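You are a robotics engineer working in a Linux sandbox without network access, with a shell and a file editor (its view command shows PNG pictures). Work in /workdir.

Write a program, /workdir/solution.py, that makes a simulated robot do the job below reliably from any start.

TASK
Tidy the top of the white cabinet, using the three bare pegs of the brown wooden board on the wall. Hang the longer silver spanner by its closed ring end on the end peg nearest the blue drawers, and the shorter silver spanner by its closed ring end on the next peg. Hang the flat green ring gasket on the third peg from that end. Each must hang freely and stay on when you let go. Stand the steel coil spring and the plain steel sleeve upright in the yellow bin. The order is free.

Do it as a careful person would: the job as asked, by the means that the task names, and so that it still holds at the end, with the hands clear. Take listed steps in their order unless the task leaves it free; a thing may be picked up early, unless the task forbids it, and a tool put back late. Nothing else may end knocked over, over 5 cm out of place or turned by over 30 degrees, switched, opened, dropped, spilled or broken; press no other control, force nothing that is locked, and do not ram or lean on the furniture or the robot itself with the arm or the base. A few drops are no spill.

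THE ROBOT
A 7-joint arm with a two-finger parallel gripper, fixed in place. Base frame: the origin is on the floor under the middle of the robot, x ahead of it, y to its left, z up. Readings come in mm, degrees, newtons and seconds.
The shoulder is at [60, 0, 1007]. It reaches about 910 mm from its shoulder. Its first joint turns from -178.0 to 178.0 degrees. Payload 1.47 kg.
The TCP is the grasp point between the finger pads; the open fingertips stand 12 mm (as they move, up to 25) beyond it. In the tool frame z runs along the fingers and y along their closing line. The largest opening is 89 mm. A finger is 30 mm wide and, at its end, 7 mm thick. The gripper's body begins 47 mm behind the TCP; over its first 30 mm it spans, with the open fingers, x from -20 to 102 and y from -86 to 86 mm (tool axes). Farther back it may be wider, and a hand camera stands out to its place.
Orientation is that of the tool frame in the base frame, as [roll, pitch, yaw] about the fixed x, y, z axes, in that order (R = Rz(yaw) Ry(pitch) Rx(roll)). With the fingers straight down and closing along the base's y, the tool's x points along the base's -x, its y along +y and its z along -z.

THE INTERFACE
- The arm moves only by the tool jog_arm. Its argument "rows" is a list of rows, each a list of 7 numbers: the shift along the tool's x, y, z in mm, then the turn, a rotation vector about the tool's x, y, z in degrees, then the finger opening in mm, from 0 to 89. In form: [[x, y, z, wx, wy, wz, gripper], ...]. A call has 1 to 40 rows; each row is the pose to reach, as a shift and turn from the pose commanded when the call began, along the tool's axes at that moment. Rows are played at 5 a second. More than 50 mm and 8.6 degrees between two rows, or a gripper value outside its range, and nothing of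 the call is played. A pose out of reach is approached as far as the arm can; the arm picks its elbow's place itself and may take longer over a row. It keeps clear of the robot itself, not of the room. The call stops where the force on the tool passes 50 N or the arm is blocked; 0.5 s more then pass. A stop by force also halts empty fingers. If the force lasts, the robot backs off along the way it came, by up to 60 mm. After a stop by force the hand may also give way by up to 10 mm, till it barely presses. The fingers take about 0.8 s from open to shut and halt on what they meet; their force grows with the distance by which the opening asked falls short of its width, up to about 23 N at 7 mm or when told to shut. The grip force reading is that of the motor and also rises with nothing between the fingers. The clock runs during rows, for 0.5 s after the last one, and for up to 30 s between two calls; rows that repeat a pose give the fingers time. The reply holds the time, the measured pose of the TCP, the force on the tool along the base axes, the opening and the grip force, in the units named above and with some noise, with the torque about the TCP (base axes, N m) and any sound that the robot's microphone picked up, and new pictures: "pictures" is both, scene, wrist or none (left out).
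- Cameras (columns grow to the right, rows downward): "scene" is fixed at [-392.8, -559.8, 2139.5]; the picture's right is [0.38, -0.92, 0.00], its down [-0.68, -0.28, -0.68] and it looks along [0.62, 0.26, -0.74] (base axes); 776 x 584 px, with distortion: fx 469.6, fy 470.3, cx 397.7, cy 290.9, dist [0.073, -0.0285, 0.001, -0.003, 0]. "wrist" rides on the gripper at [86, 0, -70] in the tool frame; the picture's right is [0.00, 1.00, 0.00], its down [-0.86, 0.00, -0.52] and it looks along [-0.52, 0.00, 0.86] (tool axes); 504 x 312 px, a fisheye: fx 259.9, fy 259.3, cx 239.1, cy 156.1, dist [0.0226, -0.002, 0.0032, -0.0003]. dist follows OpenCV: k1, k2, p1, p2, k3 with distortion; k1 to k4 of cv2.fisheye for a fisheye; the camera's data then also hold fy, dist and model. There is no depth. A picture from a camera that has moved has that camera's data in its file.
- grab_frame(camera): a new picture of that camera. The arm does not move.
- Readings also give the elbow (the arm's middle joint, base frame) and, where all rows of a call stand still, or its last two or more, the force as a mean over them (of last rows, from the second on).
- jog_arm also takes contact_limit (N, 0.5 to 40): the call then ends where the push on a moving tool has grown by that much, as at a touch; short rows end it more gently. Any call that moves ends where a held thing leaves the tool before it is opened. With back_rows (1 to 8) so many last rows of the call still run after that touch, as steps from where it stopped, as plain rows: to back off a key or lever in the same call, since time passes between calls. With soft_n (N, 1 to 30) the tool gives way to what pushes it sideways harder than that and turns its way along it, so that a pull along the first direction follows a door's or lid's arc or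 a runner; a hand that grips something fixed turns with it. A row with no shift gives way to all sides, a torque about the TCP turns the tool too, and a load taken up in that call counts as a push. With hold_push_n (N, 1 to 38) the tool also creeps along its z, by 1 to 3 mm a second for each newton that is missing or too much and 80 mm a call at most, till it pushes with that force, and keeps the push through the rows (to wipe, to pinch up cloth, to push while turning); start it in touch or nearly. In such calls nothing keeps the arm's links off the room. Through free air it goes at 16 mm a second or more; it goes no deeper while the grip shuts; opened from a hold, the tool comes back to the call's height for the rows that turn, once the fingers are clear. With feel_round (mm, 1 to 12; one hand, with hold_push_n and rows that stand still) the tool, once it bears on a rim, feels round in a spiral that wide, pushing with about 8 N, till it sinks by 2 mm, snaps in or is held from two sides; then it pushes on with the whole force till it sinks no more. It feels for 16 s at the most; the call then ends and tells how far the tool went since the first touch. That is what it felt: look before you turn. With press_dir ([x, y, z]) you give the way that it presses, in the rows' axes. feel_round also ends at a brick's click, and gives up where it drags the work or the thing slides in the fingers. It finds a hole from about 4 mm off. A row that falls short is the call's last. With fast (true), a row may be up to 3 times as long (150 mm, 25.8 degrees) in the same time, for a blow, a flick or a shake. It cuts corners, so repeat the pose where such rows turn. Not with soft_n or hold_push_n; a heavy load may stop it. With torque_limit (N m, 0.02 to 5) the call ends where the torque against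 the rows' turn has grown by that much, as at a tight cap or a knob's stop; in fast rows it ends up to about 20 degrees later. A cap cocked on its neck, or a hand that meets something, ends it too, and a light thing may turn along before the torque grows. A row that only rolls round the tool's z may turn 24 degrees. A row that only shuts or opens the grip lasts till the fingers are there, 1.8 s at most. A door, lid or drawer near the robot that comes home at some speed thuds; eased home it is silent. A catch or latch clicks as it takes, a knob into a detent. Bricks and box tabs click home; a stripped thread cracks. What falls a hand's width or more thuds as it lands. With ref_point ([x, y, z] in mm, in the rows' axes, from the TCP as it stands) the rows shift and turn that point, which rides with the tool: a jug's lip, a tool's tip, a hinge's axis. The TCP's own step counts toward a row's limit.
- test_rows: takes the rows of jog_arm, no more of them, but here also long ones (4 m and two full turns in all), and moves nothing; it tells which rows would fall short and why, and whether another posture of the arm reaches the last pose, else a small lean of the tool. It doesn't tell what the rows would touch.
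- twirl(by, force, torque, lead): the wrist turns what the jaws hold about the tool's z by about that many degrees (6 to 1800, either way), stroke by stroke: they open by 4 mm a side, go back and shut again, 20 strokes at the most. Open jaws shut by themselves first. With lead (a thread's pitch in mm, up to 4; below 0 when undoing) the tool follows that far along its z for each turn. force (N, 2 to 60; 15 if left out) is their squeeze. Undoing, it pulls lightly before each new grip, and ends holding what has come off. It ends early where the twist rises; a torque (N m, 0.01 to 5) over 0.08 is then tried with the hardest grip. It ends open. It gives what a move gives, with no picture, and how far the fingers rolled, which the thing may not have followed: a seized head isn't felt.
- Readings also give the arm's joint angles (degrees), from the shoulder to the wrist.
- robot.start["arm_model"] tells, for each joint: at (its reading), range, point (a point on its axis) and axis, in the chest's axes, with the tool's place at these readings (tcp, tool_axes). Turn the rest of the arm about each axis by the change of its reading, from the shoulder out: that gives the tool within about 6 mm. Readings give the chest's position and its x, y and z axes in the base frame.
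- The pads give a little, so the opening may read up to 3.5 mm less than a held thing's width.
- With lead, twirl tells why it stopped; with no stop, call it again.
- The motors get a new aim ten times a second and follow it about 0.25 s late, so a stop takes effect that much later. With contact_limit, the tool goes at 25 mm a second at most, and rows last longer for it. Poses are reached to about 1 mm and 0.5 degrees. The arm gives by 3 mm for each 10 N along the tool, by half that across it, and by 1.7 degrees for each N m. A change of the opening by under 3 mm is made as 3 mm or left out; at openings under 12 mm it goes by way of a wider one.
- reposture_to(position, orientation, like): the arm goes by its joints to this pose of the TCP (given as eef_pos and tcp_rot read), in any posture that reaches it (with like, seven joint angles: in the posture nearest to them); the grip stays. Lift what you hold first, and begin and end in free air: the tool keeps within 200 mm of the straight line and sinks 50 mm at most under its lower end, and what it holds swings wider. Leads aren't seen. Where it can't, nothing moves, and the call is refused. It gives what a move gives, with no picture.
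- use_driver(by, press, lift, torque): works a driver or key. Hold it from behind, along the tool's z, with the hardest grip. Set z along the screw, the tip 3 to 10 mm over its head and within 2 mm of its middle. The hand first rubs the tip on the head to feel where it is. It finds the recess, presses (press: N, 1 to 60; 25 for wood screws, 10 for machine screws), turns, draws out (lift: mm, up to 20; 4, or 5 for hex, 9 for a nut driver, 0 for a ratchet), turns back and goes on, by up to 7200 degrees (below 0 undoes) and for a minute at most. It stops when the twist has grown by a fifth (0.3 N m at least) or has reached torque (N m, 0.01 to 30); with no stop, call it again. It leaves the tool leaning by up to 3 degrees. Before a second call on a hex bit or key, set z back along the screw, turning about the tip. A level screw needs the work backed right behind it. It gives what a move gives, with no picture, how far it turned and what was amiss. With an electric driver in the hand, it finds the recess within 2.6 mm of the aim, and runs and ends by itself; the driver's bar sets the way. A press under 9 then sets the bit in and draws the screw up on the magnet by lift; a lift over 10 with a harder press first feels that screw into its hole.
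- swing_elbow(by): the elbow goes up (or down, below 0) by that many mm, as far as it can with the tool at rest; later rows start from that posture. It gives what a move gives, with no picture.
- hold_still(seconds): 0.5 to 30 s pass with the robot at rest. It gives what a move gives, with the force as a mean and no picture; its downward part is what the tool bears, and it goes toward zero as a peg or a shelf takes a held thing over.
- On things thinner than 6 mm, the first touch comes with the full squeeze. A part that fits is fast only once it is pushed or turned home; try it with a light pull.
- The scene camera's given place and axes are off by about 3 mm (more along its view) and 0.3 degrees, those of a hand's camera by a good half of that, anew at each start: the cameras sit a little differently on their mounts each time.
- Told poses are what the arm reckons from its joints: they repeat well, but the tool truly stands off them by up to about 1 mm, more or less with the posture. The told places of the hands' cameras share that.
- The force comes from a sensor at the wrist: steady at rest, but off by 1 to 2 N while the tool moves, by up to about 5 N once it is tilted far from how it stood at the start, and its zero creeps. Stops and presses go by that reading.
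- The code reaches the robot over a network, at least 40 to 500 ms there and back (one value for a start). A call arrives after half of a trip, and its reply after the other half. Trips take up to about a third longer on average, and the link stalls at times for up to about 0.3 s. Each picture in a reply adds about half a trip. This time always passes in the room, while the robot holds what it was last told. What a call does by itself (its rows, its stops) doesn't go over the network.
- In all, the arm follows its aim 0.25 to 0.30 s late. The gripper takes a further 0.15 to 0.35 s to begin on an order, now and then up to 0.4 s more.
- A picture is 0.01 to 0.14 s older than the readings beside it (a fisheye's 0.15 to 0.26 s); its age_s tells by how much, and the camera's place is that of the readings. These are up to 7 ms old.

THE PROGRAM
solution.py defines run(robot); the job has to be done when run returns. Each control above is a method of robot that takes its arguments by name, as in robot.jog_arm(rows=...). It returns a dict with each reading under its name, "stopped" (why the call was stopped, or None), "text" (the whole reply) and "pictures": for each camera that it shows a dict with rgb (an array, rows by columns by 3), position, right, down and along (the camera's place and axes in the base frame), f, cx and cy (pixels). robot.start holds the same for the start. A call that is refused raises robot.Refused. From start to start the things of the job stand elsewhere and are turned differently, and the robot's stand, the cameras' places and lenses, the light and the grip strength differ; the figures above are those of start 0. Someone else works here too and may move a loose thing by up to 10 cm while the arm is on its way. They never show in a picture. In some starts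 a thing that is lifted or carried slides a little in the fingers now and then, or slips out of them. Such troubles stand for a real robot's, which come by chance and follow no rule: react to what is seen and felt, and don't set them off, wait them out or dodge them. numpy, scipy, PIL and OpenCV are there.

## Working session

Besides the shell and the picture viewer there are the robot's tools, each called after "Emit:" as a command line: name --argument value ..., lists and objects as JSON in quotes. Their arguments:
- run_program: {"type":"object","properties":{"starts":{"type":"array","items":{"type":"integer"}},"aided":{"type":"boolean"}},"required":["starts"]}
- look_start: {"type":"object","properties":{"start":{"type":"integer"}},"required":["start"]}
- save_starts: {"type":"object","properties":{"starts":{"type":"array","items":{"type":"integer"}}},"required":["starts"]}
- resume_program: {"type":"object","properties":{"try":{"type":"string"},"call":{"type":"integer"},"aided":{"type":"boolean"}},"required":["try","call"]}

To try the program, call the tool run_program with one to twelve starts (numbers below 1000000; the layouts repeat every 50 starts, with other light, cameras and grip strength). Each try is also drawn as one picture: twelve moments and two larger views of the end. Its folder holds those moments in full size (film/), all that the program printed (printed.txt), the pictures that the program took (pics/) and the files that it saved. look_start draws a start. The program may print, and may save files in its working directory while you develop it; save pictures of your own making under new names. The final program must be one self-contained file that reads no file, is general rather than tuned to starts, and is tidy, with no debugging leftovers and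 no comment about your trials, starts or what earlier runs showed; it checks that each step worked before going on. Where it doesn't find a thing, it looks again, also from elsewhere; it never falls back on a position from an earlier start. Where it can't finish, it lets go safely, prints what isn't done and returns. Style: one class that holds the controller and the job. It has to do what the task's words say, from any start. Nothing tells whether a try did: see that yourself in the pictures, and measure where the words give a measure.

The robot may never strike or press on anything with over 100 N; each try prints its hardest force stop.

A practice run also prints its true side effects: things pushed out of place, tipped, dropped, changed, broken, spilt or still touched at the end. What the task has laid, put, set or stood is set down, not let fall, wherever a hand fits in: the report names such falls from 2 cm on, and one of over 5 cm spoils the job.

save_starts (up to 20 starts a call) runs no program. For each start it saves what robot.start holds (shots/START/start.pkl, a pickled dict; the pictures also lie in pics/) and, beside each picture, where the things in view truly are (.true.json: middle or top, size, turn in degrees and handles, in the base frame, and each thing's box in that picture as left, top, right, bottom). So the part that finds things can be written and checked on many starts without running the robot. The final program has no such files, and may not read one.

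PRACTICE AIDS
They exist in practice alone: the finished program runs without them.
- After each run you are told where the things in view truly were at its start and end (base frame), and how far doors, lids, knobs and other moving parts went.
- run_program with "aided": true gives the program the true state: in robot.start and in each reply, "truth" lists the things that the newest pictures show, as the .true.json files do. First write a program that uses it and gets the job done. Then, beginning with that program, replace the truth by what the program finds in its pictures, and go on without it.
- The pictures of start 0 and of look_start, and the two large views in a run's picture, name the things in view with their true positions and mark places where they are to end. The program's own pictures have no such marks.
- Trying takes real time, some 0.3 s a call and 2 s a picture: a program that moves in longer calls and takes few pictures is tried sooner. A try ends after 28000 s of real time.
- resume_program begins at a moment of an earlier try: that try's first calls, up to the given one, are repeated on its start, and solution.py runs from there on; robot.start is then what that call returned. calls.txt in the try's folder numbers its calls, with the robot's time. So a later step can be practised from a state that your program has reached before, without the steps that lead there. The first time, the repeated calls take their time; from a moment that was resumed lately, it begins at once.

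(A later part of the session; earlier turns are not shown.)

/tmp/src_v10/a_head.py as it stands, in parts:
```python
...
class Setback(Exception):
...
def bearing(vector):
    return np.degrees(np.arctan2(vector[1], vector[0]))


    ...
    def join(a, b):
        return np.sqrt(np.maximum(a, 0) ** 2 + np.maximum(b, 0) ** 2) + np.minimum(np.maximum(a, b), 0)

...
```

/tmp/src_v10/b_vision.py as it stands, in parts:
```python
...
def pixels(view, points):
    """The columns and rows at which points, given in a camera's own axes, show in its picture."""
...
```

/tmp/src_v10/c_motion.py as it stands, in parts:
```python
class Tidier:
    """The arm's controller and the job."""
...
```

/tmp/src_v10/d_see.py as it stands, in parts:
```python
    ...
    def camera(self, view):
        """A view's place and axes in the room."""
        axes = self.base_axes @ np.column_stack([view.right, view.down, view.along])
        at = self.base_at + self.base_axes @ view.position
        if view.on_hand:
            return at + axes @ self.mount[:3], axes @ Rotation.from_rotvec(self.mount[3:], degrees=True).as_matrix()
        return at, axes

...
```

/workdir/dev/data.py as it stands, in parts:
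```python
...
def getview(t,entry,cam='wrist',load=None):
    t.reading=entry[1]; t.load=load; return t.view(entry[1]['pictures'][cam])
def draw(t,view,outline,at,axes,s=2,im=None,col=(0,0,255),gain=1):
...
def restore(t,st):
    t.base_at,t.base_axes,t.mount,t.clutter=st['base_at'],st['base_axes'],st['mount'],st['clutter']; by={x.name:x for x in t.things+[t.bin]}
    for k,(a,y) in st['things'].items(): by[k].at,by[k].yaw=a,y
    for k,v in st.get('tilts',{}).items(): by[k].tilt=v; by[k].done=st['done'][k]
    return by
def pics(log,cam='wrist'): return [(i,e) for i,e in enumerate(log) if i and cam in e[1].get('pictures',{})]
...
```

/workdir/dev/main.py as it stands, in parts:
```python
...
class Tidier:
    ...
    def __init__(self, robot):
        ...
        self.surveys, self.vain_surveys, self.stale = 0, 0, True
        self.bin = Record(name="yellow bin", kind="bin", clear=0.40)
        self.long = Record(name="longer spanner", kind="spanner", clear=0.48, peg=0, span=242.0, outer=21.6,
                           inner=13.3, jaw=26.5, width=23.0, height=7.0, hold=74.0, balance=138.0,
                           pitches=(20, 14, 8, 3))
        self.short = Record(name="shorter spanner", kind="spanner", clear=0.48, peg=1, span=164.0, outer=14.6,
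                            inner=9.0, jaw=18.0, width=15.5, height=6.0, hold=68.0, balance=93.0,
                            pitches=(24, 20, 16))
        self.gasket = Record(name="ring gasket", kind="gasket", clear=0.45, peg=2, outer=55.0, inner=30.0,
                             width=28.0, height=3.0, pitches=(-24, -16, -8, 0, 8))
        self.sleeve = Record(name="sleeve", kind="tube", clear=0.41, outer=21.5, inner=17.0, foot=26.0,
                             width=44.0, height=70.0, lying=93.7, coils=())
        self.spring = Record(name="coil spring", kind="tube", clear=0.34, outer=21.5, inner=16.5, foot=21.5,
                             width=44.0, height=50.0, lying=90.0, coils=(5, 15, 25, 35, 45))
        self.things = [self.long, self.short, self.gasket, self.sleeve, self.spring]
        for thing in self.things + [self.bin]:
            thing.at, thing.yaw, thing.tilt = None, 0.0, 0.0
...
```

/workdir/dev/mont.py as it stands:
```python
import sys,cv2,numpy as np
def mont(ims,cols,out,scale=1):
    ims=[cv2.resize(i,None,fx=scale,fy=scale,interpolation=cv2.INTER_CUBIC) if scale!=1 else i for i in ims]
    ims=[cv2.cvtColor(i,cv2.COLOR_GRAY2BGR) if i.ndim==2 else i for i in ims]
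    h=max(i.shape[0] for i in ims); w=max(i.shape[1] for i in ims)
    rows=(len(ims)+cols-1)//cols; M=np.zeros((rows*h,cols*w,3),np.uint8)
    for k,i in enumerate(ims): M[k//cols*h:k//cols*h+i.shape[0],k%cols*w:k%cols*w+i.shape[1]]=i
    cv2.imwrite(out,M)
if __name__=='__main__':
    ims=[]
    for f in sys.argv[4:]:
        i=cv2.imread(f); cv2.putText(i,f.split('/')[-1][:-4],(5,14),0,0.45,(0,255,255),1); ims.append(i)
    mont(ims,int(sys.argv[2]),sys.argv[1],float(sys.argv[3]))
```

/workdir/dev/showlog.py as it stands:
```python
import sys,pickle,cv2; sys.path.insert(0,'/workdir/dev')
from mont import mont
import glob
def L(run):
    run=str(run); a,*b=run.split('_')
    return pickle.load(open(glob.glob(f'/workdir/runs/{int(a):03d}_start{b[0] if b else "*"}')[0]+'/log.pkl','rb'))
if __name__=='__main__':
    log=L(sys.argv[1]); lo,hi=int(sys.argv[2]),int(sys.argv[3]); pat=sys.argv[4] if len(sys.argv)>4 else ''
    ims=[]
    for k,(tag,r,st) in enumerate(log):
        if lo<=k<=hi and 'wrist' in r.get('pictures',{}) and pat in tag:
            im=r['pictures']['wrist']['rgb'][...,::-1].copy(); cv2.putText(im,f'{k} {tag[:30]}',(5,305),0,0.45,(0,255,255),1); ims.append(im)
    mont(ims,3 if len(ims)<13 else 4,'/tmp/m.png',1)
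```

```bash
cd /workdir; cat > /tmp/p.py <<'E'
import sys; sys.path.insert(0,'/workdir/dev')
from data import *
from showlog import L
np.set_printoptions(precision=2,suppress=True)
log=L('50_112'); t=Tidier(Record(start=log[0][1]))
for i in list(range(219,256,2))+[250,251,252]:
    e=log[i]; restore(t,e[2]); t.reading=e[1]; at,fr=t.pose
    print(i,e[1]['time'],at.round(),'z',fr[:,2],'x',fr[:,0],'y',fr[:,1],e[1]['gripper_width'],e[1].get('finger_force'),e[1].get('sound'))
print(log[251][1]['text']); print(log[252][1]['text'])
E
python /tmp/p.py
```

```text
219 415.6 [ -50. -868. 1020.] z [-0.01  0.   -1.  ] x [ 1.   -0.   -0.01] y [-0. -1. -0.] 26.0 20.2 None
221 416.8 [ -50. -868. 1020.] z [-0.  0. -1.] x [ 1. -0. -0.] y [-0. -1. -0.] 26.0 20.4 None
223 421.1 [   9. -876. 1034.] z [ 0.33 -0.27 -0.91] x [0.89 0.41 0.2 ] y [ 0.32 -0.87  0.37] 25.5 20.0 None
225 423.6 [  42. -844. 1076.] z [ 0.66 -0.34 -0.67] x [0.6  0.78 0.19] y [ 0.45 -0.52  0.72] 25.2 18.4 None
227 426.6 [  33. -775. 1125.] z [ 0.91 -0.23 -0.34] x [0.25 0.97 0.02] y [ 0.32 -0.1   0.94] 25.2 18.7 None
229 429.5 [  10. -734. 1145.] z [ 0.98 -0.14 -0.15] x [ 0.13  0.99 -0.08] y [0.16 0.06 0.99] 25.2 18.7 None
231 432.4 [ -29. -697. 1162.] z [ 1.   -0.05  0.04] x [ 0.06  0.98 -0.17] y [-0.03  0.17  0.99] 25.2 18.5 None
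233 435.3 [ -20. -766. 1158.] z [ 0.98 -0.19 -0.1 ] x [ 0.18  0.98 -0.1 ] y [0.12 0.08 0.99] 25.2 18.8 None
235 438.2 [ -22. -815. 1134.] z [ 0.93 -0.22 -0.28] x [0.23 0.97 0.02] y [ 0.27 -0.09  0.96] 25.2 18.5 None
237 441.1 [ -26. -835. 1099.] z [ 0.89 -0.11 -0.44] x [0.21 0.96 0.2 ] y [ 0.4  -0.27  0.88] 25.2 18.3 None
239 443.6 [ -35. -789. 1054.] z [ 0.79  0.41 -0.46] x [-0.02  0.77  0.64] y [ 0.61 -0.49  0.62] 25.2 17.9 None
241 446.5 [ -44. -750. 1069.] z [ 0.7   0.67 -0.26] x [-0.21  0.54  0.81] y [ 0.69 -0.51  0.52] 25.2 18.5 None
243 449.5 [ -58. -724. 1107.] z [0.57 0.82 0.06] x [-0.42  0.23  0.88] y [ 0.71 -0.52  0.47] 25.2 18.2 None
245 452.5 [ -79. -730. 1160.] z [0.41 0.81 0.42] x [-0.62 -0.09  0.78] y [ 0.67 -0.58  0.47] 25.2 18.8 None
247 456.2 [-109. -640. 1346.] z [0.31 0.81 0.5 ] x [-0.68 -0.18  0.71] y [ 0.67 -0.56  0.49] 25.2 18.2 None
249 460.1 [-166. -487. 1451.] z [0.17 0.84 0.51] x [-0.61 -0.32  0.73] y [ 0.78 -0.44  0.46] 25.2 18.6 None
251 463.6 [-230. -310. 1462.] z [0.06 0.88 0.47] x [-0.37 -0.42  0.83] y [ 0.93 -0.23  0.3 ] 16.9 0.1 None
253 468.4 [-230. -310. 1462.] z [0.06 0.88 0.47] x [-0.37 -0.42  0.83] y [ 0.93 -0.23  0.3 ] 88.9 0.2 None
255 472.7 [ -50. -729. 1175.] z [ 0.53  0.03 -0.85] x [0.85 0.04 0.53] y [ 0.05 -1.   -0.  ] 88.9 0.1 None
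250 462.9 [-231. -310. 1462.] z [0.06 0.88 0.47] x [-0.37 -0.42  0.83] y [ 0.93 -0.23  0.3 ] 24.7 17.8 None
251 463.6 [-230. -310. 1462.] z [0.06 0.88 0.47] x [-0.37 -0.42  0.83] y [ 0.93 -0.23  0.3 ] 16.9 0.1 None
252 465.8 [-230. -310. 1462.] z [0.06 0.88 0.47] x [-0.37 -0.42  0.83] y [ 0.93 -0.23  0.3 ] 0.0 21.4 None
time: 463.6
eef_pos: [473.9, -15.5, 1461.9]
tcp_rot: [32.5, -55.8, -176.7]
force: [0.0, -0.6, 0.1]
wrist_torque: [-0.06, 0.03, 0.05]
gripper_width: 16.9
finger_force: 0.1
joint angles: [12.5, -38.7, -23.0, 121.9, 109.1, 51.2, -128.8]
elbow: [-77.0, -52.1, 1266.2]
chest position: [0.2, -0.1, 1007.0]
chest axes: [[1.0, 0.0, 0.0], [0.0, 1.0, 0.0], [0.0, 0.0, 1.0]]
heard: thud
stopped: the held thing left the tool; the commanded pose is now the measured one
time: 465.8
eef_pos: [473.9, -15.5, 1461.9]
tcp_rot: [32.5, -55.8, -176.7]
force: [-0.1, -0.5, 0.2]
mean force: [-0.08, -0.57, 0.13]
wrist_torque: [-0.05, 0.04, 0.02]
gripper_width: 0.0
finger_force: 21.4
joint angles: [12.5, -38.7, -23.0, 121.9, 109.1, 51.2, -128.8]
elbow: [-77.0, -52.1, 1266.2]
joints allow a turn about the tool's z of: [310.0, -50.0]
chest position: [0.2, -0.1, 1007.0]
chest axes: [[1.0, 0.0, 0.0], [0.0, 1.0, 0.0], [0.0, 0.0, 1.0]]
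```

View /workdir/runs/050_start112/film.png

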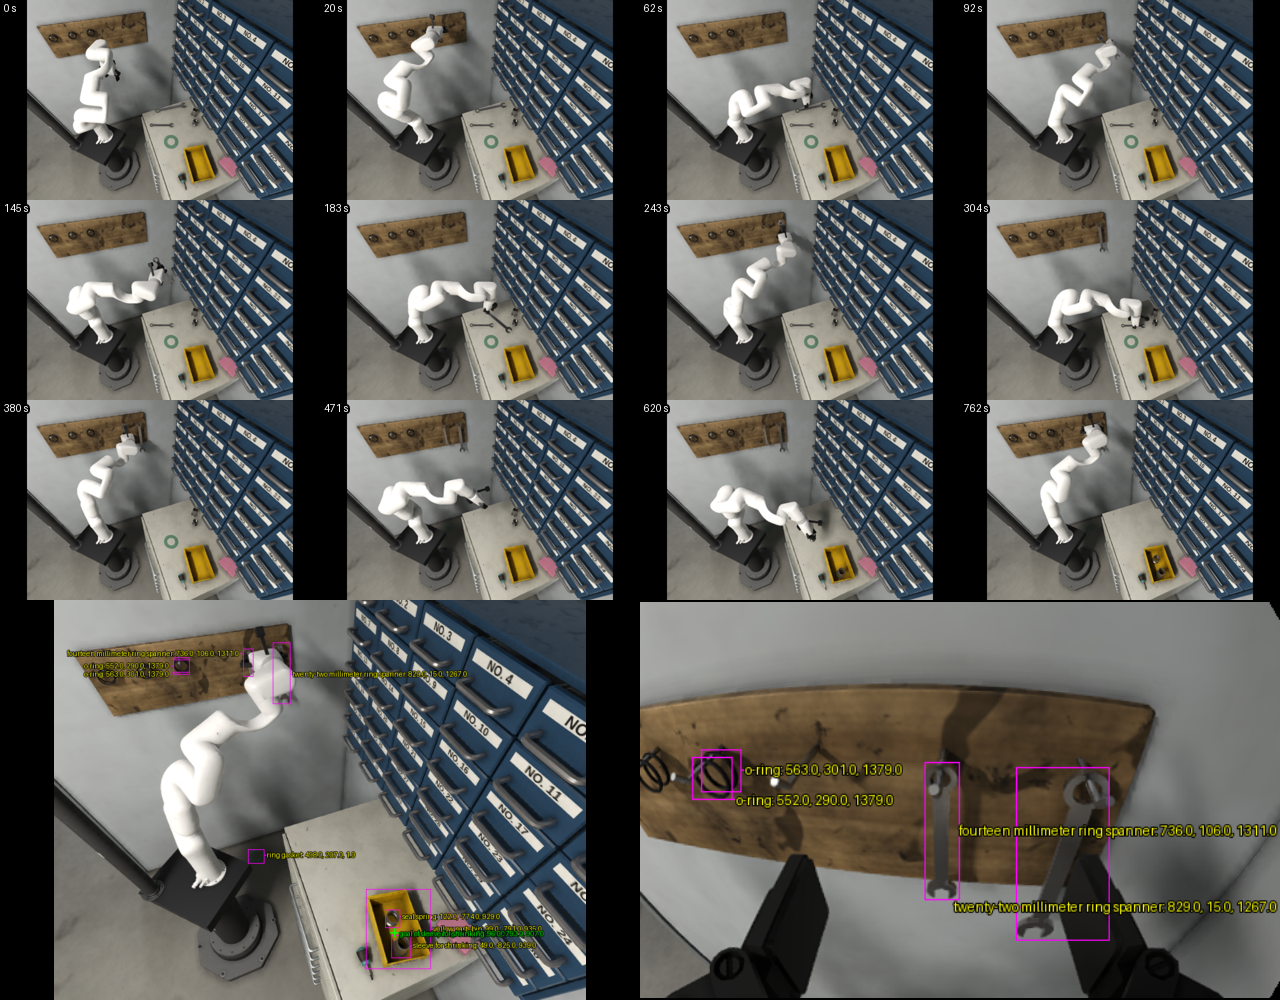

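```bash
cd /workdir; cat > /tmp/tab.py <<'E'
import glob,re
tot=0
for d in sorted(glob.glob('/workdir/runs/*_start*')):
    try: L=open(d+'/calls.log').read().split('\n')
    except: continue
    if L and L[0].startswith('SAY STAGED') or any(l.startswith('SAY STAGED') for l in L): continue
    ev=[]
    for i,l in enumerate(L):
        if 'left the fingers' in l or 'slid' in l and l.startswith('SAY slid'):
            p=[x for x in L[max(0,i-6):i] if re.match(r'\d+ .* at \[',x)]
            if not p: continue
            m=re.match(r'(\d+) (\S+) .* at \[([^\]]*)\]',p[-1]); st=m[2].split('>')
            ev.append('%s:%s/%s z%.0f'%(l.split('the ')[1].replace(' left ','').split()[-1] if 'left' in l else 'SLID',st[0],st[2] if len(st)>2 and st[1]=='set_down' else st[1],float(m[3].split()[2])))
    tot+=1
    end='ok' if any('All is done' in l for l in L) else 'FAIL'
    if ev or end!='ok': print(d.split('/')[-1],end,' | '.join(ev))
print(tot)
E
python /tmp/tab.py | tail -60
```

```text
009_start3 FAIL 
010_start3 FAIL 
011_start3 FAIL 
012_start3 FAIL 
013_start0 FAIL 
013_start19 FAIL 
013_start4 FAIL 
013_start8 FAIL 
014_start51 FAIL 
014_start52 FAIL 
014_start55 FAIL 
014_start56 FAIL 
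014_start57 FAIL 
014_start59 FAIL 
014_start60 FAIL 
014_start61 FAIL 
014_start62 FAIL 
014_start63 FAIL 
014_start64 FAIL 
014_start65 FAIL 
016_start13 FAIL gasket:take/back_out z962 | spring:survey/look_down z1128
016_start14 ok spring:take/back_out z994
016_start5 FAIL gasket:take/back_out z963 | sleeve:take/back_out z1030 | spring:stand_in_bin/travel z1069 | spring:take/back_out z1040
016_start8 FAIL spanner:park/jog z930 | gasket:take/back_out z1020 | spring:back_out/jog z1032 | sleeve:take/back_out z1026 | sleeve:take/back_out z1025
017_start13 FAIL spanner:hang/travel z1358 | gasket:take/back_out z1020 | sleeve:take/back_out z1001 | sleeve:take/back_out z1032 | spring:stand_in_bin/travel z1059 | sleeve:park/travel z1105 | spring:park/travel z1034
017_start5 FAIL gasket:hang/travel z1216 | sleeve:stand_in_bin/travel z1087
017_start8 FAIL spanner:hang/jog z1334 | gasket:hang/travel z1138
019_start13 ok spring:survey/look_down z1129
019_start5 ok gasket:take/back_out z975 | gasket:take/back_out z975
019_start8 ok sleeve:take/back_out z1028
020_start15 ok sleeve:take/back_out z1032 | sleeve:take/back_out z1049
020_start16 ok sleeve:take/back_out z1055 | spring:take/back_out z1038 | spring:park/go_in z1019 | sleeve:park/travel z1037
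020_start19 ok spanner:hang/travel z1220
021_start23 FAIL gasket:hang/travel z1412 | spring:stand_in_bin/go_in z1019
021_start24 ok sleeve:take/back_out z1051
021_start26 ok gasket:hang/travel z1175
022_start13 ok gasket:hang/travel z1188 | sleeve:stand_in_bin/travel z1065
022_start23 ok spring:take/back_out z1026
022_start24 ok gasket:hang/travel z1090
022_start26 FAIL gasket:hang/travel z1291 | sleeve:stand_in_bin/travel z1103 | sleeve:park/go_in z1020
022_start67 ok gasket:back_out/jog z1383
023_start23 FAIL 
024_start23 FAIL 
025_start75 FAIL 
030_start57 ok sleeve:take/back_out z1024 | spring:take/back_out z1030 | spring:park/travel z1076
030_start61 ok spanner:hang/travel z1099 | spring:take/back_out z986 | spring:take/back_out z1008
032_start31 ok gasket:hang/travel z1137
032_start32 FAIL 
041_start32 ok spanner:hang/travel z1065 | gasket:hang/travel z1194
041_start86 FAIL gasket:hang/travel z1190 | gasket:hang/travel z1124 | gasket:take/back_out z953 | gasket:take/back_out z948 | gasket:take/back_out z947 | gasket:take/back_out z946 | gasket:take/back_out z947 | gasket:take/back_out z946 | gasket:take/back_out z947 | gasket:take/back_out z947
041_start87 ok sleeve:stand_in_bin/travel z1062
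042_start86 FAIL 
043_start86 FAIL 
047_start106 ok spring:take/back_out z1019 | spring:park/travel z1040
047_start109 ok sleeve:stand_in_bin/travel z1083 | sleeve:back_out/jog z1074
050_start112 FAIL gasket:hang/travel z1462
050_start115 ok sleeve:take/back_out z1063 | sleeve:take/back_out z990 | sleeve:park/travel z1038
050_start118 ok spring:take/back_out z991
050_start119 FAIL spring:stand_in_bin/travel z1037 | spring:stand_in_bin/go_in z1022 | spring:park/travel z1130
116
```

```bash
cd /workdir; cat > /tmp/gw.py <<'E'
import glob,re,itertools
for d in sorted(glob.glob('/workdir/runs/04[17]_start*')+glob.glob('/workdir/runs/050_start*')+glob.glob('/workdir/runs/03[02]_start*')):
    L=open(d+'/calls.log').read().split('\n'); on=False; out=[]
    for l in L:
        if l.startswith('PLAN'):
            on='gasket' in l
            if on: out.append('||')
        if not on: continue
        m=re.match(r'\d+ (\S+) .* t ([\d.]+) at \[([^\]]*)\].* w ([\d.]+)',l)
        if m and float(m[4])<30 and (not out or not out[-1].startswith(m[4])): out.append(m[4]+'@%.0f'%float(m[3].split()[2]))
        if 'see_load' in l and 'fit' in l: out.append('['+' '.join(l.split('[')[1].strip(' ]').split())+']')
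        if 'left the fingers' in l: out.append('LOST')
    print(d.split('_start')[-1],' '.join(out)[:260])
E
python /tmp/gw.py
```

```text
50 || 25.5@925 25.2@1020 [-1.7 1.9 1.4 0.1] 25.2@1231 [-1.9 1.9 0.6 0.4] 25.2@1401 [-1.7 1.9 0.6 1.4] 25.2@1401
52 || 26.1@926 [-2.2 -0.2 2.7 -0.6] 26.1@1076 [-1.7 0. 2.3 -0.2] 26.1@1400 [-1.7 0.4 2.5 -0.1] 26.1@1402
54 || 25.7@925 [1.9 -1.6 2.5 -0.4] 25.7@1228 [0.8 -0.5 2.1 -0.4] 25.7@1398 [0.9 -0.4 1.9 -0.2] 25.7@1396
57 || 25.9@925 [-0.9 1.9 2.5 -0.5] 25.9@1021 25.2@1254 [-0.9 1.6 -1.4 -0.6] 25.2@1400 [-0.9 1.9 -1.4 -0.6] 25.2@1400
59 || 28.9@925 [-0.9 -0.1 1. 0.4] 28.9@1162 [0. -0.5 1.4 0.1] 28.9@1399 [-0.2 -0.4 1.6 0.1] 28.9@1399
61 || 28.8@925 [0. 0.1 2.7 -0.9] 28.8@1132 28.1@1420 [0.8 -0.2 1.4 0.4] 28.1@1399 [1.3 -0.2 0.2 0.4] 28.1@1398
72 || 27.9@926 [-0.8 0.2 2.1 0.] 27.9@1222 [-0.2 0.4 1.2 0.8] 27.9@1399 [-0.8 0.4 1.4 0.5] 27.9@1400
78 || 28.9@926 [-1.1 -0.4 2.1 -0.6] 28.9@1326 28.1@1453 27.4@1400 [-0.6 -0.5 1.2 0.1] 27.4@1398 [0. -1. 0.2 0.2] 27.4@1399 25.8@1384
31 || 24.8@925 [-0.9 1.9 1.2 0.6] 24.8@1118 24.4@1128 0.0@1137 LOST || 26.0@925 [-1.5 1.1 1.2 0.] 25.2@1355 [-1.7 1.8 1. 0.2] 25.2@1401 [-2.2 1.9 1.4 0.4] 25.2@1401
32 
33 || 28.8@925 [-0.8 -0.2 1.8 -0.4] 28.4@1204 27.6@1399 [0. -0.9 1.4 0.4] 27.6@1398 [-0.4 -0.2 1.9 -0.4] 27.6@1398
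39 || 25.9@925 [-2.8 1.4 2.9 -0.6] 25.9@1160 25.2@1295 [-1.9 1.5 1.8 0.5] 25.2@1400 [-1.3 1.1 1.6 0.8] 25.2@1400
32 || 25.6@925 [1.9 1.2 1.6 -0.8] 25.6@1075 22.0@1194 20.8@1194 LOST 0.0@1194 || 26.0@925 [-0.2 -0.2 1.9 -0.5] 26.0@1091 [0.6 -0.8 -0.3 0.1] 26.0@1398 [0.9 -0.9 0.1 0.8] 26.0@1397
81 || 24.7@925 [-1.7 1.8 1.9 -0.4] 24.7@1062 [-0.9 1.1 2.1 0.4] 24.7@1399 [-0.8 1.1 1.9 0.4] 24.7@1401
83 || 28.8@925 [0.2 -0.4 2.3 -0.6] 28.8@1033 [-0.4 -0.1 2.1 -0.5] 28.8@1398 [0. 0. 1.4 0.] 28.8@1398
84 || 26.4@926 [-0.4 -0.5 2.3 -0.5] 26.4@1055 25.9@1179 [0.4 -0.6 1.8 0.5] 25.9@1398 [0. -0.8 1.6 0.2] 25.9@1398
86 || 25.9@925 [-0.2 -0.6 2.7 -0.4] 25.9@1080 19.6@1190 LOST 0.0@1190 || 24.8@925 [0.4 0.8 2.9 -0.5] 24.8@1022 24.4@1118 24.8@1126 20.4@1124 LOST 0.0@1124 || 21.1@928 || 20.7@929 || 23.3@929 18.5@953 LOST 20.7@1027 0.0@1027 || 22.6@928 || 23.7@928 15.9@948 LOST 2
87 || 28.4@926 [-1.1 -0.1 3.1 -0.1] 28.4@1131 [-0.9 -0.2 3.1 0.] 28.4@1398 [-1.1 -0.1 3.1 -0.1] 28.4@1400
88 || 28.8@926 [-1.7 -0.4 1.6 -0.1] 28.8@1076 [-1.3 -1.5 1.9 0.4] 28.8@1400 [-0.9 -1.4 1.4 0.4] 28.8@1400
89 || 25.9@926 [-1.5 1.2 2.3 -0.9] 25.9@1061 25.6@1400 [-2.1 1.1 1.8 -0.1] 25.6@1399 [-1.9 1.1 1.4 -0.5] 25.6@1401
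100 || 25.5@925 [-2.1 1.5 2.7 -0.6] 25.5@1089 [-0.8 0.9 1.4 0.1] 25.5@1400 [-1.5 1.1 1.8 -0.1] 25.5@1400
101 || 28.9@925 [-0.4 -0.1 2.1 -1.] 28.9@1043 28.5@1190 27.4@1212 25.8@1400 [-0.4 -0.8 1. -1.] 25.8@1400 [0. -1.5 0.1 0.6] 25.8@1398
102 || 25.9@925 [-2.2 -1.4 3.1 -1.5] 25.9@1048 [-1.1 -1.2 2.1 -0.4] 25.9@1400 [-1.1 -1.1 2.3 -0.8] 25.9@1399
103 || 27.6@925 [-0.8 -0.2 2.3 -0.1] 27.6@1064 [-0.4 -0.9 1.6 0.5] 27.6@1399 [-0.4 -1. 1.4 0.5] 27.6@1398
104 || 25.5@925 [1.5 -1.5 3.1 -1.1] 25.5@1117 [1.1 -0.9 3.1 -0.2] 25.5@1396 [1.5 -0.8 3.1 -0.2] 25.5@1396
105 || 26.0@926 [-1.3 -0.2 2.7 -0.5] 26.0@1112 [-1.7 0.2 2.9 -0.1] 26.0@1399 [-1.5 0.2 2.7 0.] 26.0@1399
106 || 28.4@925 [0.9 0. 1.9 -0.8] 28.4@1053 [1.5 -0.8 0.4 0.4] 28.4@1398 [1.3 -1.2 0.4 0.4] 28.4@1397
107 || 26.0@925 [-1.1 1.2 2.1 -0.5] 26.0@1046 25.6@1399 [-1.9 1.9 1.8 -0.2] 25.6@1400 [-1.3 1.9 1.4 0.9] 25.6@1401
108 || 25.7@925 [-2.4 1.9 1.9 0.] 25.7@1065 [-1.3 0.6 1.2 0.2] 25.7@1400 [-1.1 0.8 1. 0.1] 25.7@1400
109 || 28.9@925 [0. -0.1 2.3 0.1] 28.9@1078 28.5@1362 [-0.2 0. 1.8 0.1] 28.5@1398 [0.6 -0.2 0.8 0.8] 28.5@1400
110 || 28.8@925 [0.4 -0.5 1.6 -0.4] 28.8@1053 [0.2 0.1 1.4 0.2] 28.8@1398 [0. -0.1 1.8 0.2] 28.8@1398
111 || 28.7@925 [0.4 -0.1 2.1 0.2] 28.7@1048 [-0.2 -0.2 1.2 0.1] 28.7@1399 [0. -0.5 0.6 0.2] 28.7@1400
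112 || 26.0@925 [0.8 0.9 2.9 -0.4] 25.5@1035 25.2@1053 24.7@1462 16.9@1462 LOST 0.0@1462
113 || 26.0@925 [0.8 0.2 2.9 -1.] 26.0@1073 [1.3 -1.1 1.9 -0.5] 26.0@1397 [1.3 -1.2 1.8 -0.4] 26.0@1397
114 || 28.8@925 [-0.8 -0.4 1.8 -0.4] 28.8@1068 28.0@1158 26.7@1194 26.0@1331 [0. -1.9 1.4 0.4] 26.0@1398 [0.2 -1.9 1.6 0.2] 26.0@1399
115 || 28.8@924 [0.4 -0.1 1.9 -0.5] 28.8@1048 [1.1 -0.4 1.9 0.2] 28.8@1398 [1.3 -0.5 1.9 0.4] 28.8@1400
116 || 28.1@926 [-1.3 0.6 2.3 -0.5] 28.1@1118 [-1.1 0.8 2.7 -0.5] 28.1@1400 [-1.3 0.6 2.1 -0.8] 28.1@1400
117 || 25.3@925 [0.4 -1.9 2.7 0.] 24.8@1058 [0.6 -1.9 1.6 -0.8] 24.8@1398 [0.4 -1.8 1.8 -0.2] 24.8@1398
118 || 27.6@925 [-1.7 -0.2 2.3 -0.5] 27.6@1020 27.2@1207 26.0@1243 [0. -1.5 0.6 1.] 26.0@1400 [-0.4 -1.1 0.4 1.1] 26.0@1400
119 || 26.0@925 [-1.7 -0.5 3.1 -0.5] 26.0@1110 [-1.5 -1. 2.7 -1.4] 26.0@1400 [-1.7 -0.9 2.3 -0.4] 26.0@1400 25.5@1385
```

```bash
cd /workdir; cat > /tmp/p.py <<'E'
import sys; sys.path.insert(0,'/workdir/dev')
from data import *
from showlog import L
np.set_printoptions(precision=2,suppress=True)
ims=[]
for r in ('50_112','50_110','50_117','50_114'):
    log=L(r); t=Tidier(Record(start=log[0][1]))
    es=[(i,e) for i,e in pics(log) if e[2]['load'] and e[2]['load'][0]=='ring gasket']
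    for i,e in (es[0],es[-1]):
        restore(t,e[2]); t.reading=e[1]; at,fr=t.pose
        x=[x for x in e[1]['truth'] if x['name']=='ring gasket'][0]
        c=(t.base_at+t.base_axes@np.array(x['centre'])-at)@fr
        print(r,i,e[1]['gripper_width'],c,x['tilt'],x['yaw'],'rel yaw',(x['yaw']+bearing(t.base_axes[:,0])-bearing(fr[:,1]))%360)
        im=e[1]['pictures']['wrist']['rgb'][120:290,110:370,::-1]
        im=cv2.resize(np.clip(im*1.8,0,255).astype(np.uint8),None,fx=2.4,fy=2.4,interpolation=cv2.INTER_CUBIC); cv2.putText(im,f"{r} w{e[1]['gripper_width']}",(5,20),0,.6,(0,255,255),1); ims.append(im)
mont(ims[:6],2,'/tmp/m.png',1)
E
python /tmp/p.py
```

```text
50_112 221 26.0 [ 1.71 41.68 23.62] 0 -51.0 rel yaw 84.20034906549596
50_112 221 26.0 [ 1.71 41.68 23.62] 0 -51.0 rel yaw 84.20034906549596
50_110 143 28.8 [ 0.71 40.74 23.43] 0 90.0 rel yaw 180.3
50_110 168 28.8 [ 0.56 40.82 23.14] 114 180.0 rel yaw 180.1742765979819
50_117 144 25.3 [ -0.68 -42.04  23.18] 1 -105.0 rel yaw 29.400349065495973
50_117 171 24.8 [  0.81 -41.87  23.18] 114 -58.0 rel yaw 346.9450173783885
50_114 138 28.8 [-0.09 39.89 23.76] 0 48.0 rel yaw 183.00104719701943
50_114 167 26.0 [ 0.22 40.39 24.13] 113 128.0 rel yaw 173.04181677105092
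```

View /tmp/m.png

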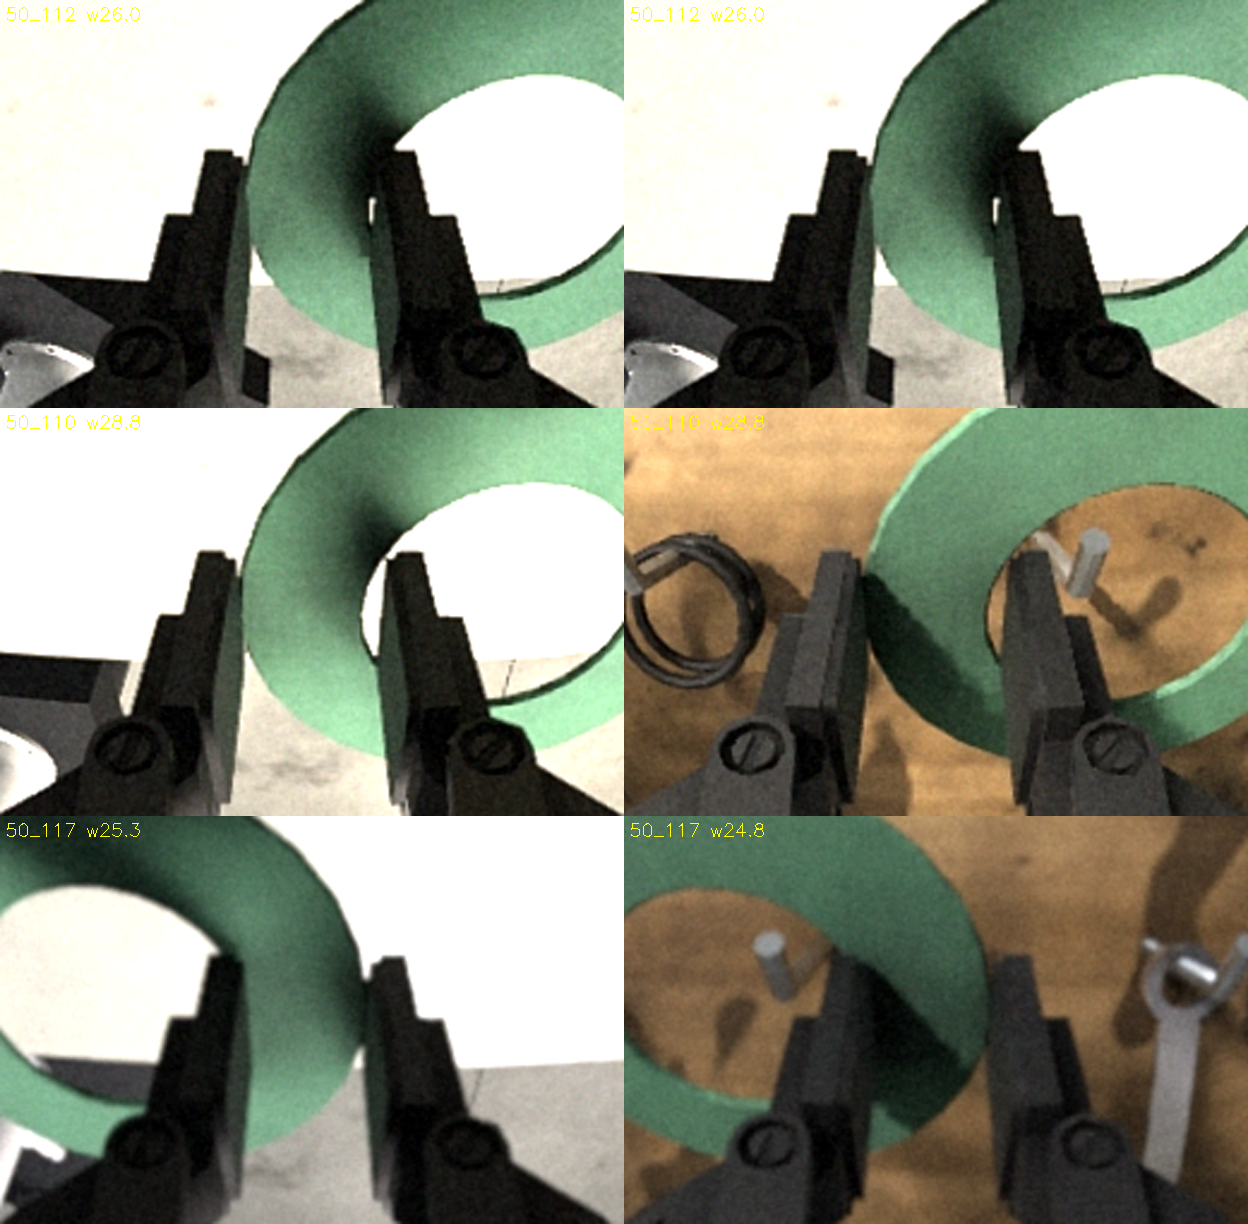

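```bash
cd /workdir; grep -n -A22 "def room_outline" src/b_vision.py; grep -n -A16 "def finger_outline" src/b_vision.py;  grep -n -A16 "def furniture_outline" src/b_vision.py; sed -n '/def obstacles/,/if self.bin.at is not None/p' src/c_motion.py; cat > /tmp/p.py <<'E'
import sys; sys.path.insert(0,'/workdir/dev')
from data import *
from showlog import L
np.set_printoptions(precision=1,suppress=True)
ims=[]
for r in ('50_112','50_110','50_117','50_114'):
    log=L(r); t=Tidier(Record(start=log[0][1]))
    es=[(i,e) for i,e in pics(log) if e[0].startswith('survey')]
    i,e=es[0]; restore(t,log[es[6][0] if len(es)>6 else 60][2]); v=getview(t,e)
    lo,hi=np.array(CABINET)
    im=cv2.resize(v.rgb[...,::-1],None,fx=1.4,fy=1.4,interpolation=cv2.INTER_CUBIC)
    eye,cam=t.camera(v)
    P=np.array([(lo[0],y,TOP) for y in range(-1280,-585,30)]+[(x,hi[1],TOP) for x in range(-186,363,30)],float)
    for a,b in zip(*pixels(v,(P-eye)@cam)): cv2.circle(im,(int(((a+.5)*1.4-.5)*16),int(((b+.5)*1.4-.5)*16)),20,(0,0,255),-1,cv2.LINE_AA,4)
    ims.append(im)
mont(ims,2,'/tmp/m.png',1)
E
python /tmp/p.py
```

```text
166:def room_outline():
167-    """The edges by which the room is measured from nearby."""
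168-    pegs = [peg_outline() + np.outer((1, 0, 0, 0), tip) for tip in PEG_TIPS]
169-    return [("warm", box(BOARD, 15)), ("light", top_outline(25)), ("plain", np.vstack(pegs))]
170-
171-
172-@cache
173-def bin_balls():
174-    """Balls that fill the bin's walls, in its own frame."""
175-    corners = np.array([(1, 1, 0), (-1, 1, 0), (-1, -1, 0), (1, -1, 0)]) * (BIN.length - 2, BIN.width - 2, 0)
176-    heights = (BIN.height, BIN.height, BIN.height, BIN.front)
177-    return np.vstack([capsule(start + UP * z, end + UP * z, 5) for start, end, height
178-                      in zip(corners, np.roll(corners, -1, 0), heights) for z in np.linspace(4, height - 3, 9)])
147:def finger_outline(opening):
148-    """The edges of the two fingers' ends, in the tool frame."""
149-    tip = fingertip(opening) - 1
150-    rim = np.vstack([box(((-14.5, side - 3.6, tip - 10), (14.5, side + 3.6, tip)), 1.5)
151-                     for side in (-opening / 2 - 4.1, opening / 2 + 4.1)])
152-    return [("dark", rim[rim[:, 0, 2] > tip - 9.9])]
153-
154-
155-def top_outline(count):
156-    (left, front, _), (right, back, _) = CABINET
157-    corners = np.array([(left, front, TOP), (right, front, TOP), (right, back, TOP), (left, back, TOP)])
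158-    return np.vstack([line(start, end, count) for start, end in zip(corners, np.roll(corners, -1, 0))])
159-
160-
161-def furniture_outline():
162-    """The room's large edges, by which it is found from afar."""
163-    return [("warm", box(BOARD, 40)), ("cold", box(np.add(DRAWERS, (14 * X, 0 * X)), 70)), ("light", top_outline(12))]
161:def furniture_outline():
162-    """The room's large edges, by which it is found from afar."""
163-    return [("warm", box(BOARD, 40)), ("cold", box(np.add(DRAWERS, (14 * X, 0 * X)), 70)), ("light", top_outline(12))]
164-
165-
166-def room_outline():
167-    """The edges by which the room is measured from nearby."""
168-    pegs = [peg_outline() + np.outer((1, 0, 0, 0), tip) for tip in PEG_TIPS]
169-    return [("warm", box(BOARD, 15)), ("light", top_outline(25)), ("plain", np.vstack(pegs))]
170-
171-
172-@cache
173-def bin_balls():
174-    """Balls that fill the bin's walls, in its own frame."""
175-    corners = np.array([(1, 1, 0), (-1, 1, 0), (-1, -1, 0), (1, -1, 0)]) * (BIN.length - 2, BIN.width - 2, 0)
176-    heights = (BIN.height, BIN.height, BIN.height, BIN.front)
177-    return np.vstack([capsule(start + UP * z, end + UP * z, 5) for start, end, height
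    def obstacles(self, without=()):
        """The room and the things in it as prisms, without those named. An unsurveyed top counts as covered."""
        found = [block(corners, 5) for corners in (BOARD, DRAWERS, HANDLES, CABINET_FRONT)]
        found += [block(corners, 2) for corners in WALLS] + self.clutter
        found.append(block((CABINET[0], (*CABINET[1][:2], TOP - 40 if "top" in without else TOP + 75 * self.stale))))
        mast = self.base_at + self.base_axes @ (-100, 180, 1100)
        head = self.base_at + self.base_axes @ (-65, 150, 1545)
        found += [prism(mast, (0, 0, 400), rounding=55), prism(head, (0, 0, 85), rounding=115)]
        for peg in range(6):
            if ("peg", peg) not in without:
                found.append(prism((-peg * PEG_PITCH, -43, PEG_HEIGHT - 15), (5 + 25 * (peg > 2), 45, 35)))
        if self.bin.at is not None:
```

View /tmp/m.png

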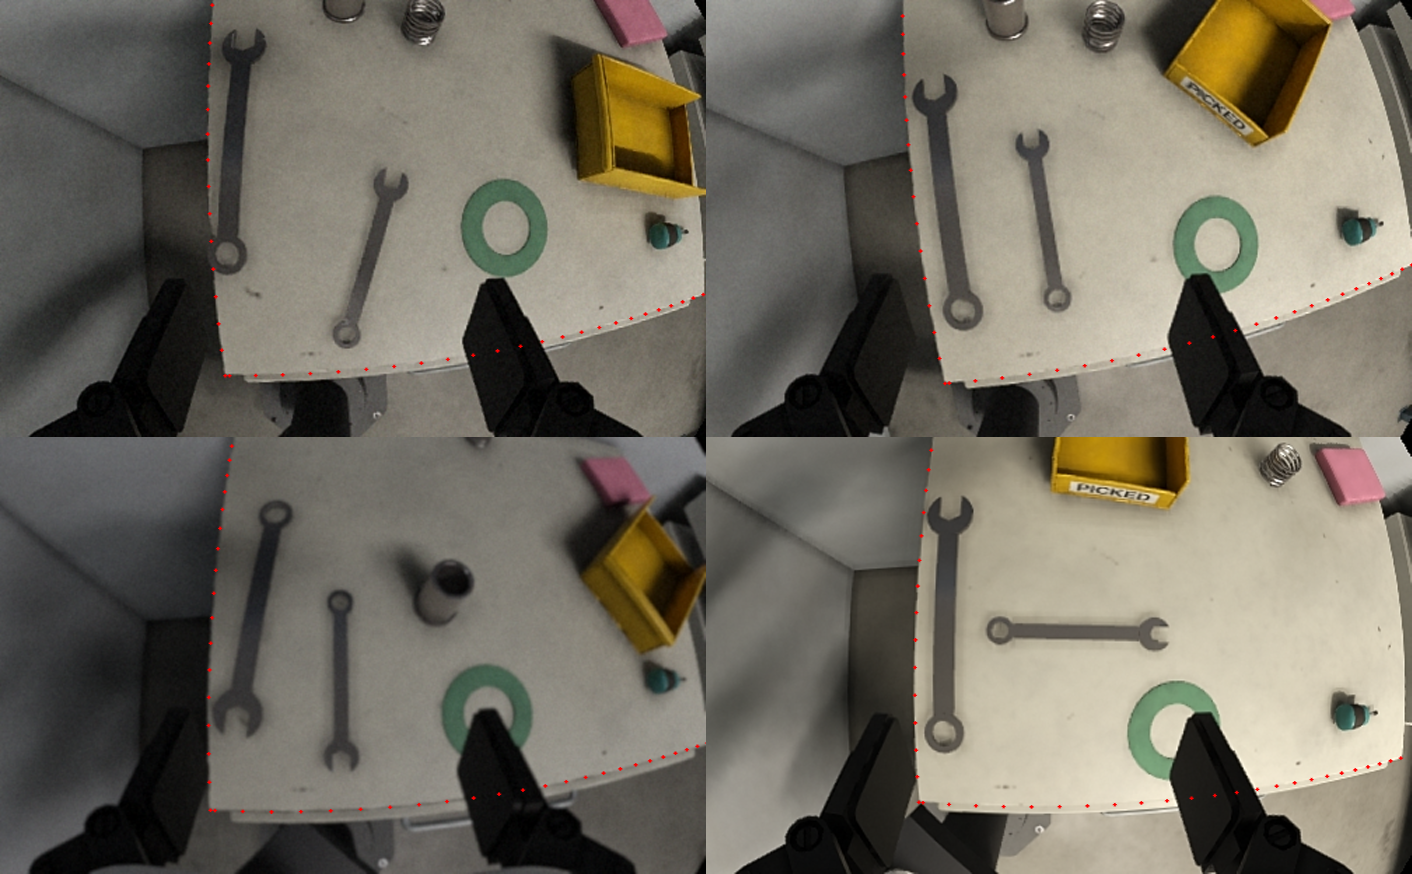

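```bash
cd /workdir; f=runs/050_start119/calls.log; awk '/PLAN coil spring tilt 125/{p=1} p{print} /\[462.0, -332.0, 922.0\] \[659/{exit}' $f | grep -v "survey\|locate" | sed 's/>sweep>in_halves//g; s/ real.*//; s/F \[[^]]*\]//' | cut -c1-150
```

```text
PLAN coil spring tilt 125 LYING cost 18 merit -8 park
357 take>travel>get_to>sweep rep 0 t 618.4 at [   74.1 -1032.2  1034.4] q [-26   3 -15 114  50  48 -75]  w 60.0  
358 take>travel>get_to>sweep rep 0 t 619.5 at [   84.2 -1043.7  1040.5] q [-26   6 -15 109  42  49 -61]  w 60.0  
359 take>grip jog 4 t 621.1 at [   84.5 -1043.   1040.6] q [-26   5 -15 109  42  49 -61]  w 63.9  
361 take>see_around>look ['wrist']
362 take>go_in>jog jog 22 t 630.3 at [  207.6 -1037.    991.6] q [-24  28 -11  87  47  49 -60]  w 63.9  
364 take>go_in>see_around>look ['wrist']
365 take>go_in>jog jog 8 t 634.8 at [  230.8 -1027.5   948.5] q [-23  33  -9  85  48  45 -62]  w 63.9  
367 take>go_in>see_around>look ['wrist']
368 take>jog jog 1 t 637.5 at [  227.8 -1025.8   941. ] q [-23  32  -9  88  49  42 -61]  w 63.9  
369 take>grip jog 4 t 639.5 at [  227.9 -1025.8   941.4] q [-23  32  -9  88  49  42 -61]  w 43.7  
370 take>back_out>jog jog 30 t 646.3 at [   85.2 -1043.   1040. ] q [-27   6 -14 109  42  49 -61]  w 43.7  
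371 park>set_down>travel>get_to>sweep>jog jog 5 t 649.7 at [   35.2 -1036.4  1031.6] q [-25   0 -14 113  23  52 -35]  w 43.7  
372 park>set_down>travel>get_to>sweep rep 0 t 650.6 at [   35.7 -1035.6  1031. ] q [-25   0 -14 113  23  51 -35]  w 43.7  
373 park>set_down>travel>get_to>sweep>jog jog 10 t 653.3 at [   -9.2 -1065.3  1036.9] q [-30 -10  -4 127 -33  37  56]  w 43.7  
374 park>set_down>travel>get_to>sweep rep 0 t 654.2 at [   -9.3 -1065.4  1036.7] q [-30 -10  -4 127 -33  37  56]  w 43.7  
375 park>set_down>go_in>jog jog 7 t 657.4 at [  -10.6 -1064.4   978.2] q [-32  -6  -4 133 -41  28  64]  w 43.7  
376 park>set_down>jog jog 29 t 661.9 at [   -9.7 -1064.7   938.7] q [-32  -2  -4 134 -47  24  71]  w 43.7 stopped in row 19: the force on the tool cha
377 park>set_down>grip jog 4 t 663.9 at [   -9.7 -1064.7   938.7] q [-32  -2  -4 134 -47  24  71]  w 63.7  
378 park>set_down>back_out>jog jog 11 t 666.7 at [   -8.9 -1065.5  1036.3] q [-29  -9  -4 127 -33  38  56]  w 63.7  
380 park>see_again>look ['wrist']
   TRUTH moved spring [706.0, -286.0, 926.0] [462.0, -332.0, 922.0] tilt 90
PLAN coil spring tilt 65 LYING cost 0 merit 8 park
381 take>travel>get_to>sweep rep 0 t 673.0 at [  -21.1 -1115.6  1030.3] q [-38  13  -2  92 -11  74  40]  w 63.7  
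382 take>travel>get_to>sweep rep 0 t 674.5 at [  -10.8 -1077.3  1034. ] q [-46  35   1  57  10 111  26]  w 63.7  
383 take>grip jog 4 t 676.0 at [  -10.9 -1077.5  1034. ] q [-46  35   1  57  10 111  26]  w 59.6  
385 take>see_around>look ['wrist']
386 take>go_in>jog jog 6 t 680.4 at [  -11.4 -1076.4   984.5] q [-45  34   1  67   8 103  21]  w 59.6  
388 take>go_in>see_around>look ['wrist']
389 take>go_in>jog jog 5 t 684.5 at [  -10.7 -1076.8   944. ] q [-45  34   1  72   8  97  20]  w 59.6  
391 take>go_in>see_around>look ['wrist']
392 take>jog jog 1 t 687.0 at [  -12.  -1076.6   933.9] q [-45  34   1  74   9  95  21]  w 59.6  
393 take>grip jog 4 t 689.0 at [  -11.6 -1076.    934. ] q [-45  34   1  74   9  95  21]  w 43.7  
394 take>back_out>jog jog 11 t 691.8 at [  -10.7 -1078.   1034. ] q [-45  35   0  56  11 112  26]  w 43.7  
395 park>set_down>travel>get_to>sweep rep 0 t 694.2 at [  -16.6 -1059.1  1033.8] q [-58  23   5  80  31  99 -10]  w 43.7  
396 park>set_down>travel>get_to>sweep rep 0 t 695.7 at [  -31.3 -1056.2  1033.8] q [-67  11   5 105  52  86 -47]  w 43.7  
397 park>set_down>travel>get_to>sweep>jog jog 10 t 698.3 at [   64.6 -1052.4  1129.6] q [-58  -7  12 123  93  47 -84]  w 33.6 stopped in row 10: the h
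SAY Setback: the coil spring left the fingers.
398 open_hand>grip jog 4 t 700.1 at [   64.6 -1052.2  1129.9] q [-58  -7  12 123  93  47 -84]  w 0.0  
399 open_hand>grip jog 4 t 702.6 at [   64.6 -1052.2  1129.9] q [-58  -7  12 123  93  47 -84]  w 88.8  
   TRUTH moved spring [462.0, -332.0, 922.0] [659.0, 470.0, 22.0] tilt 90
```

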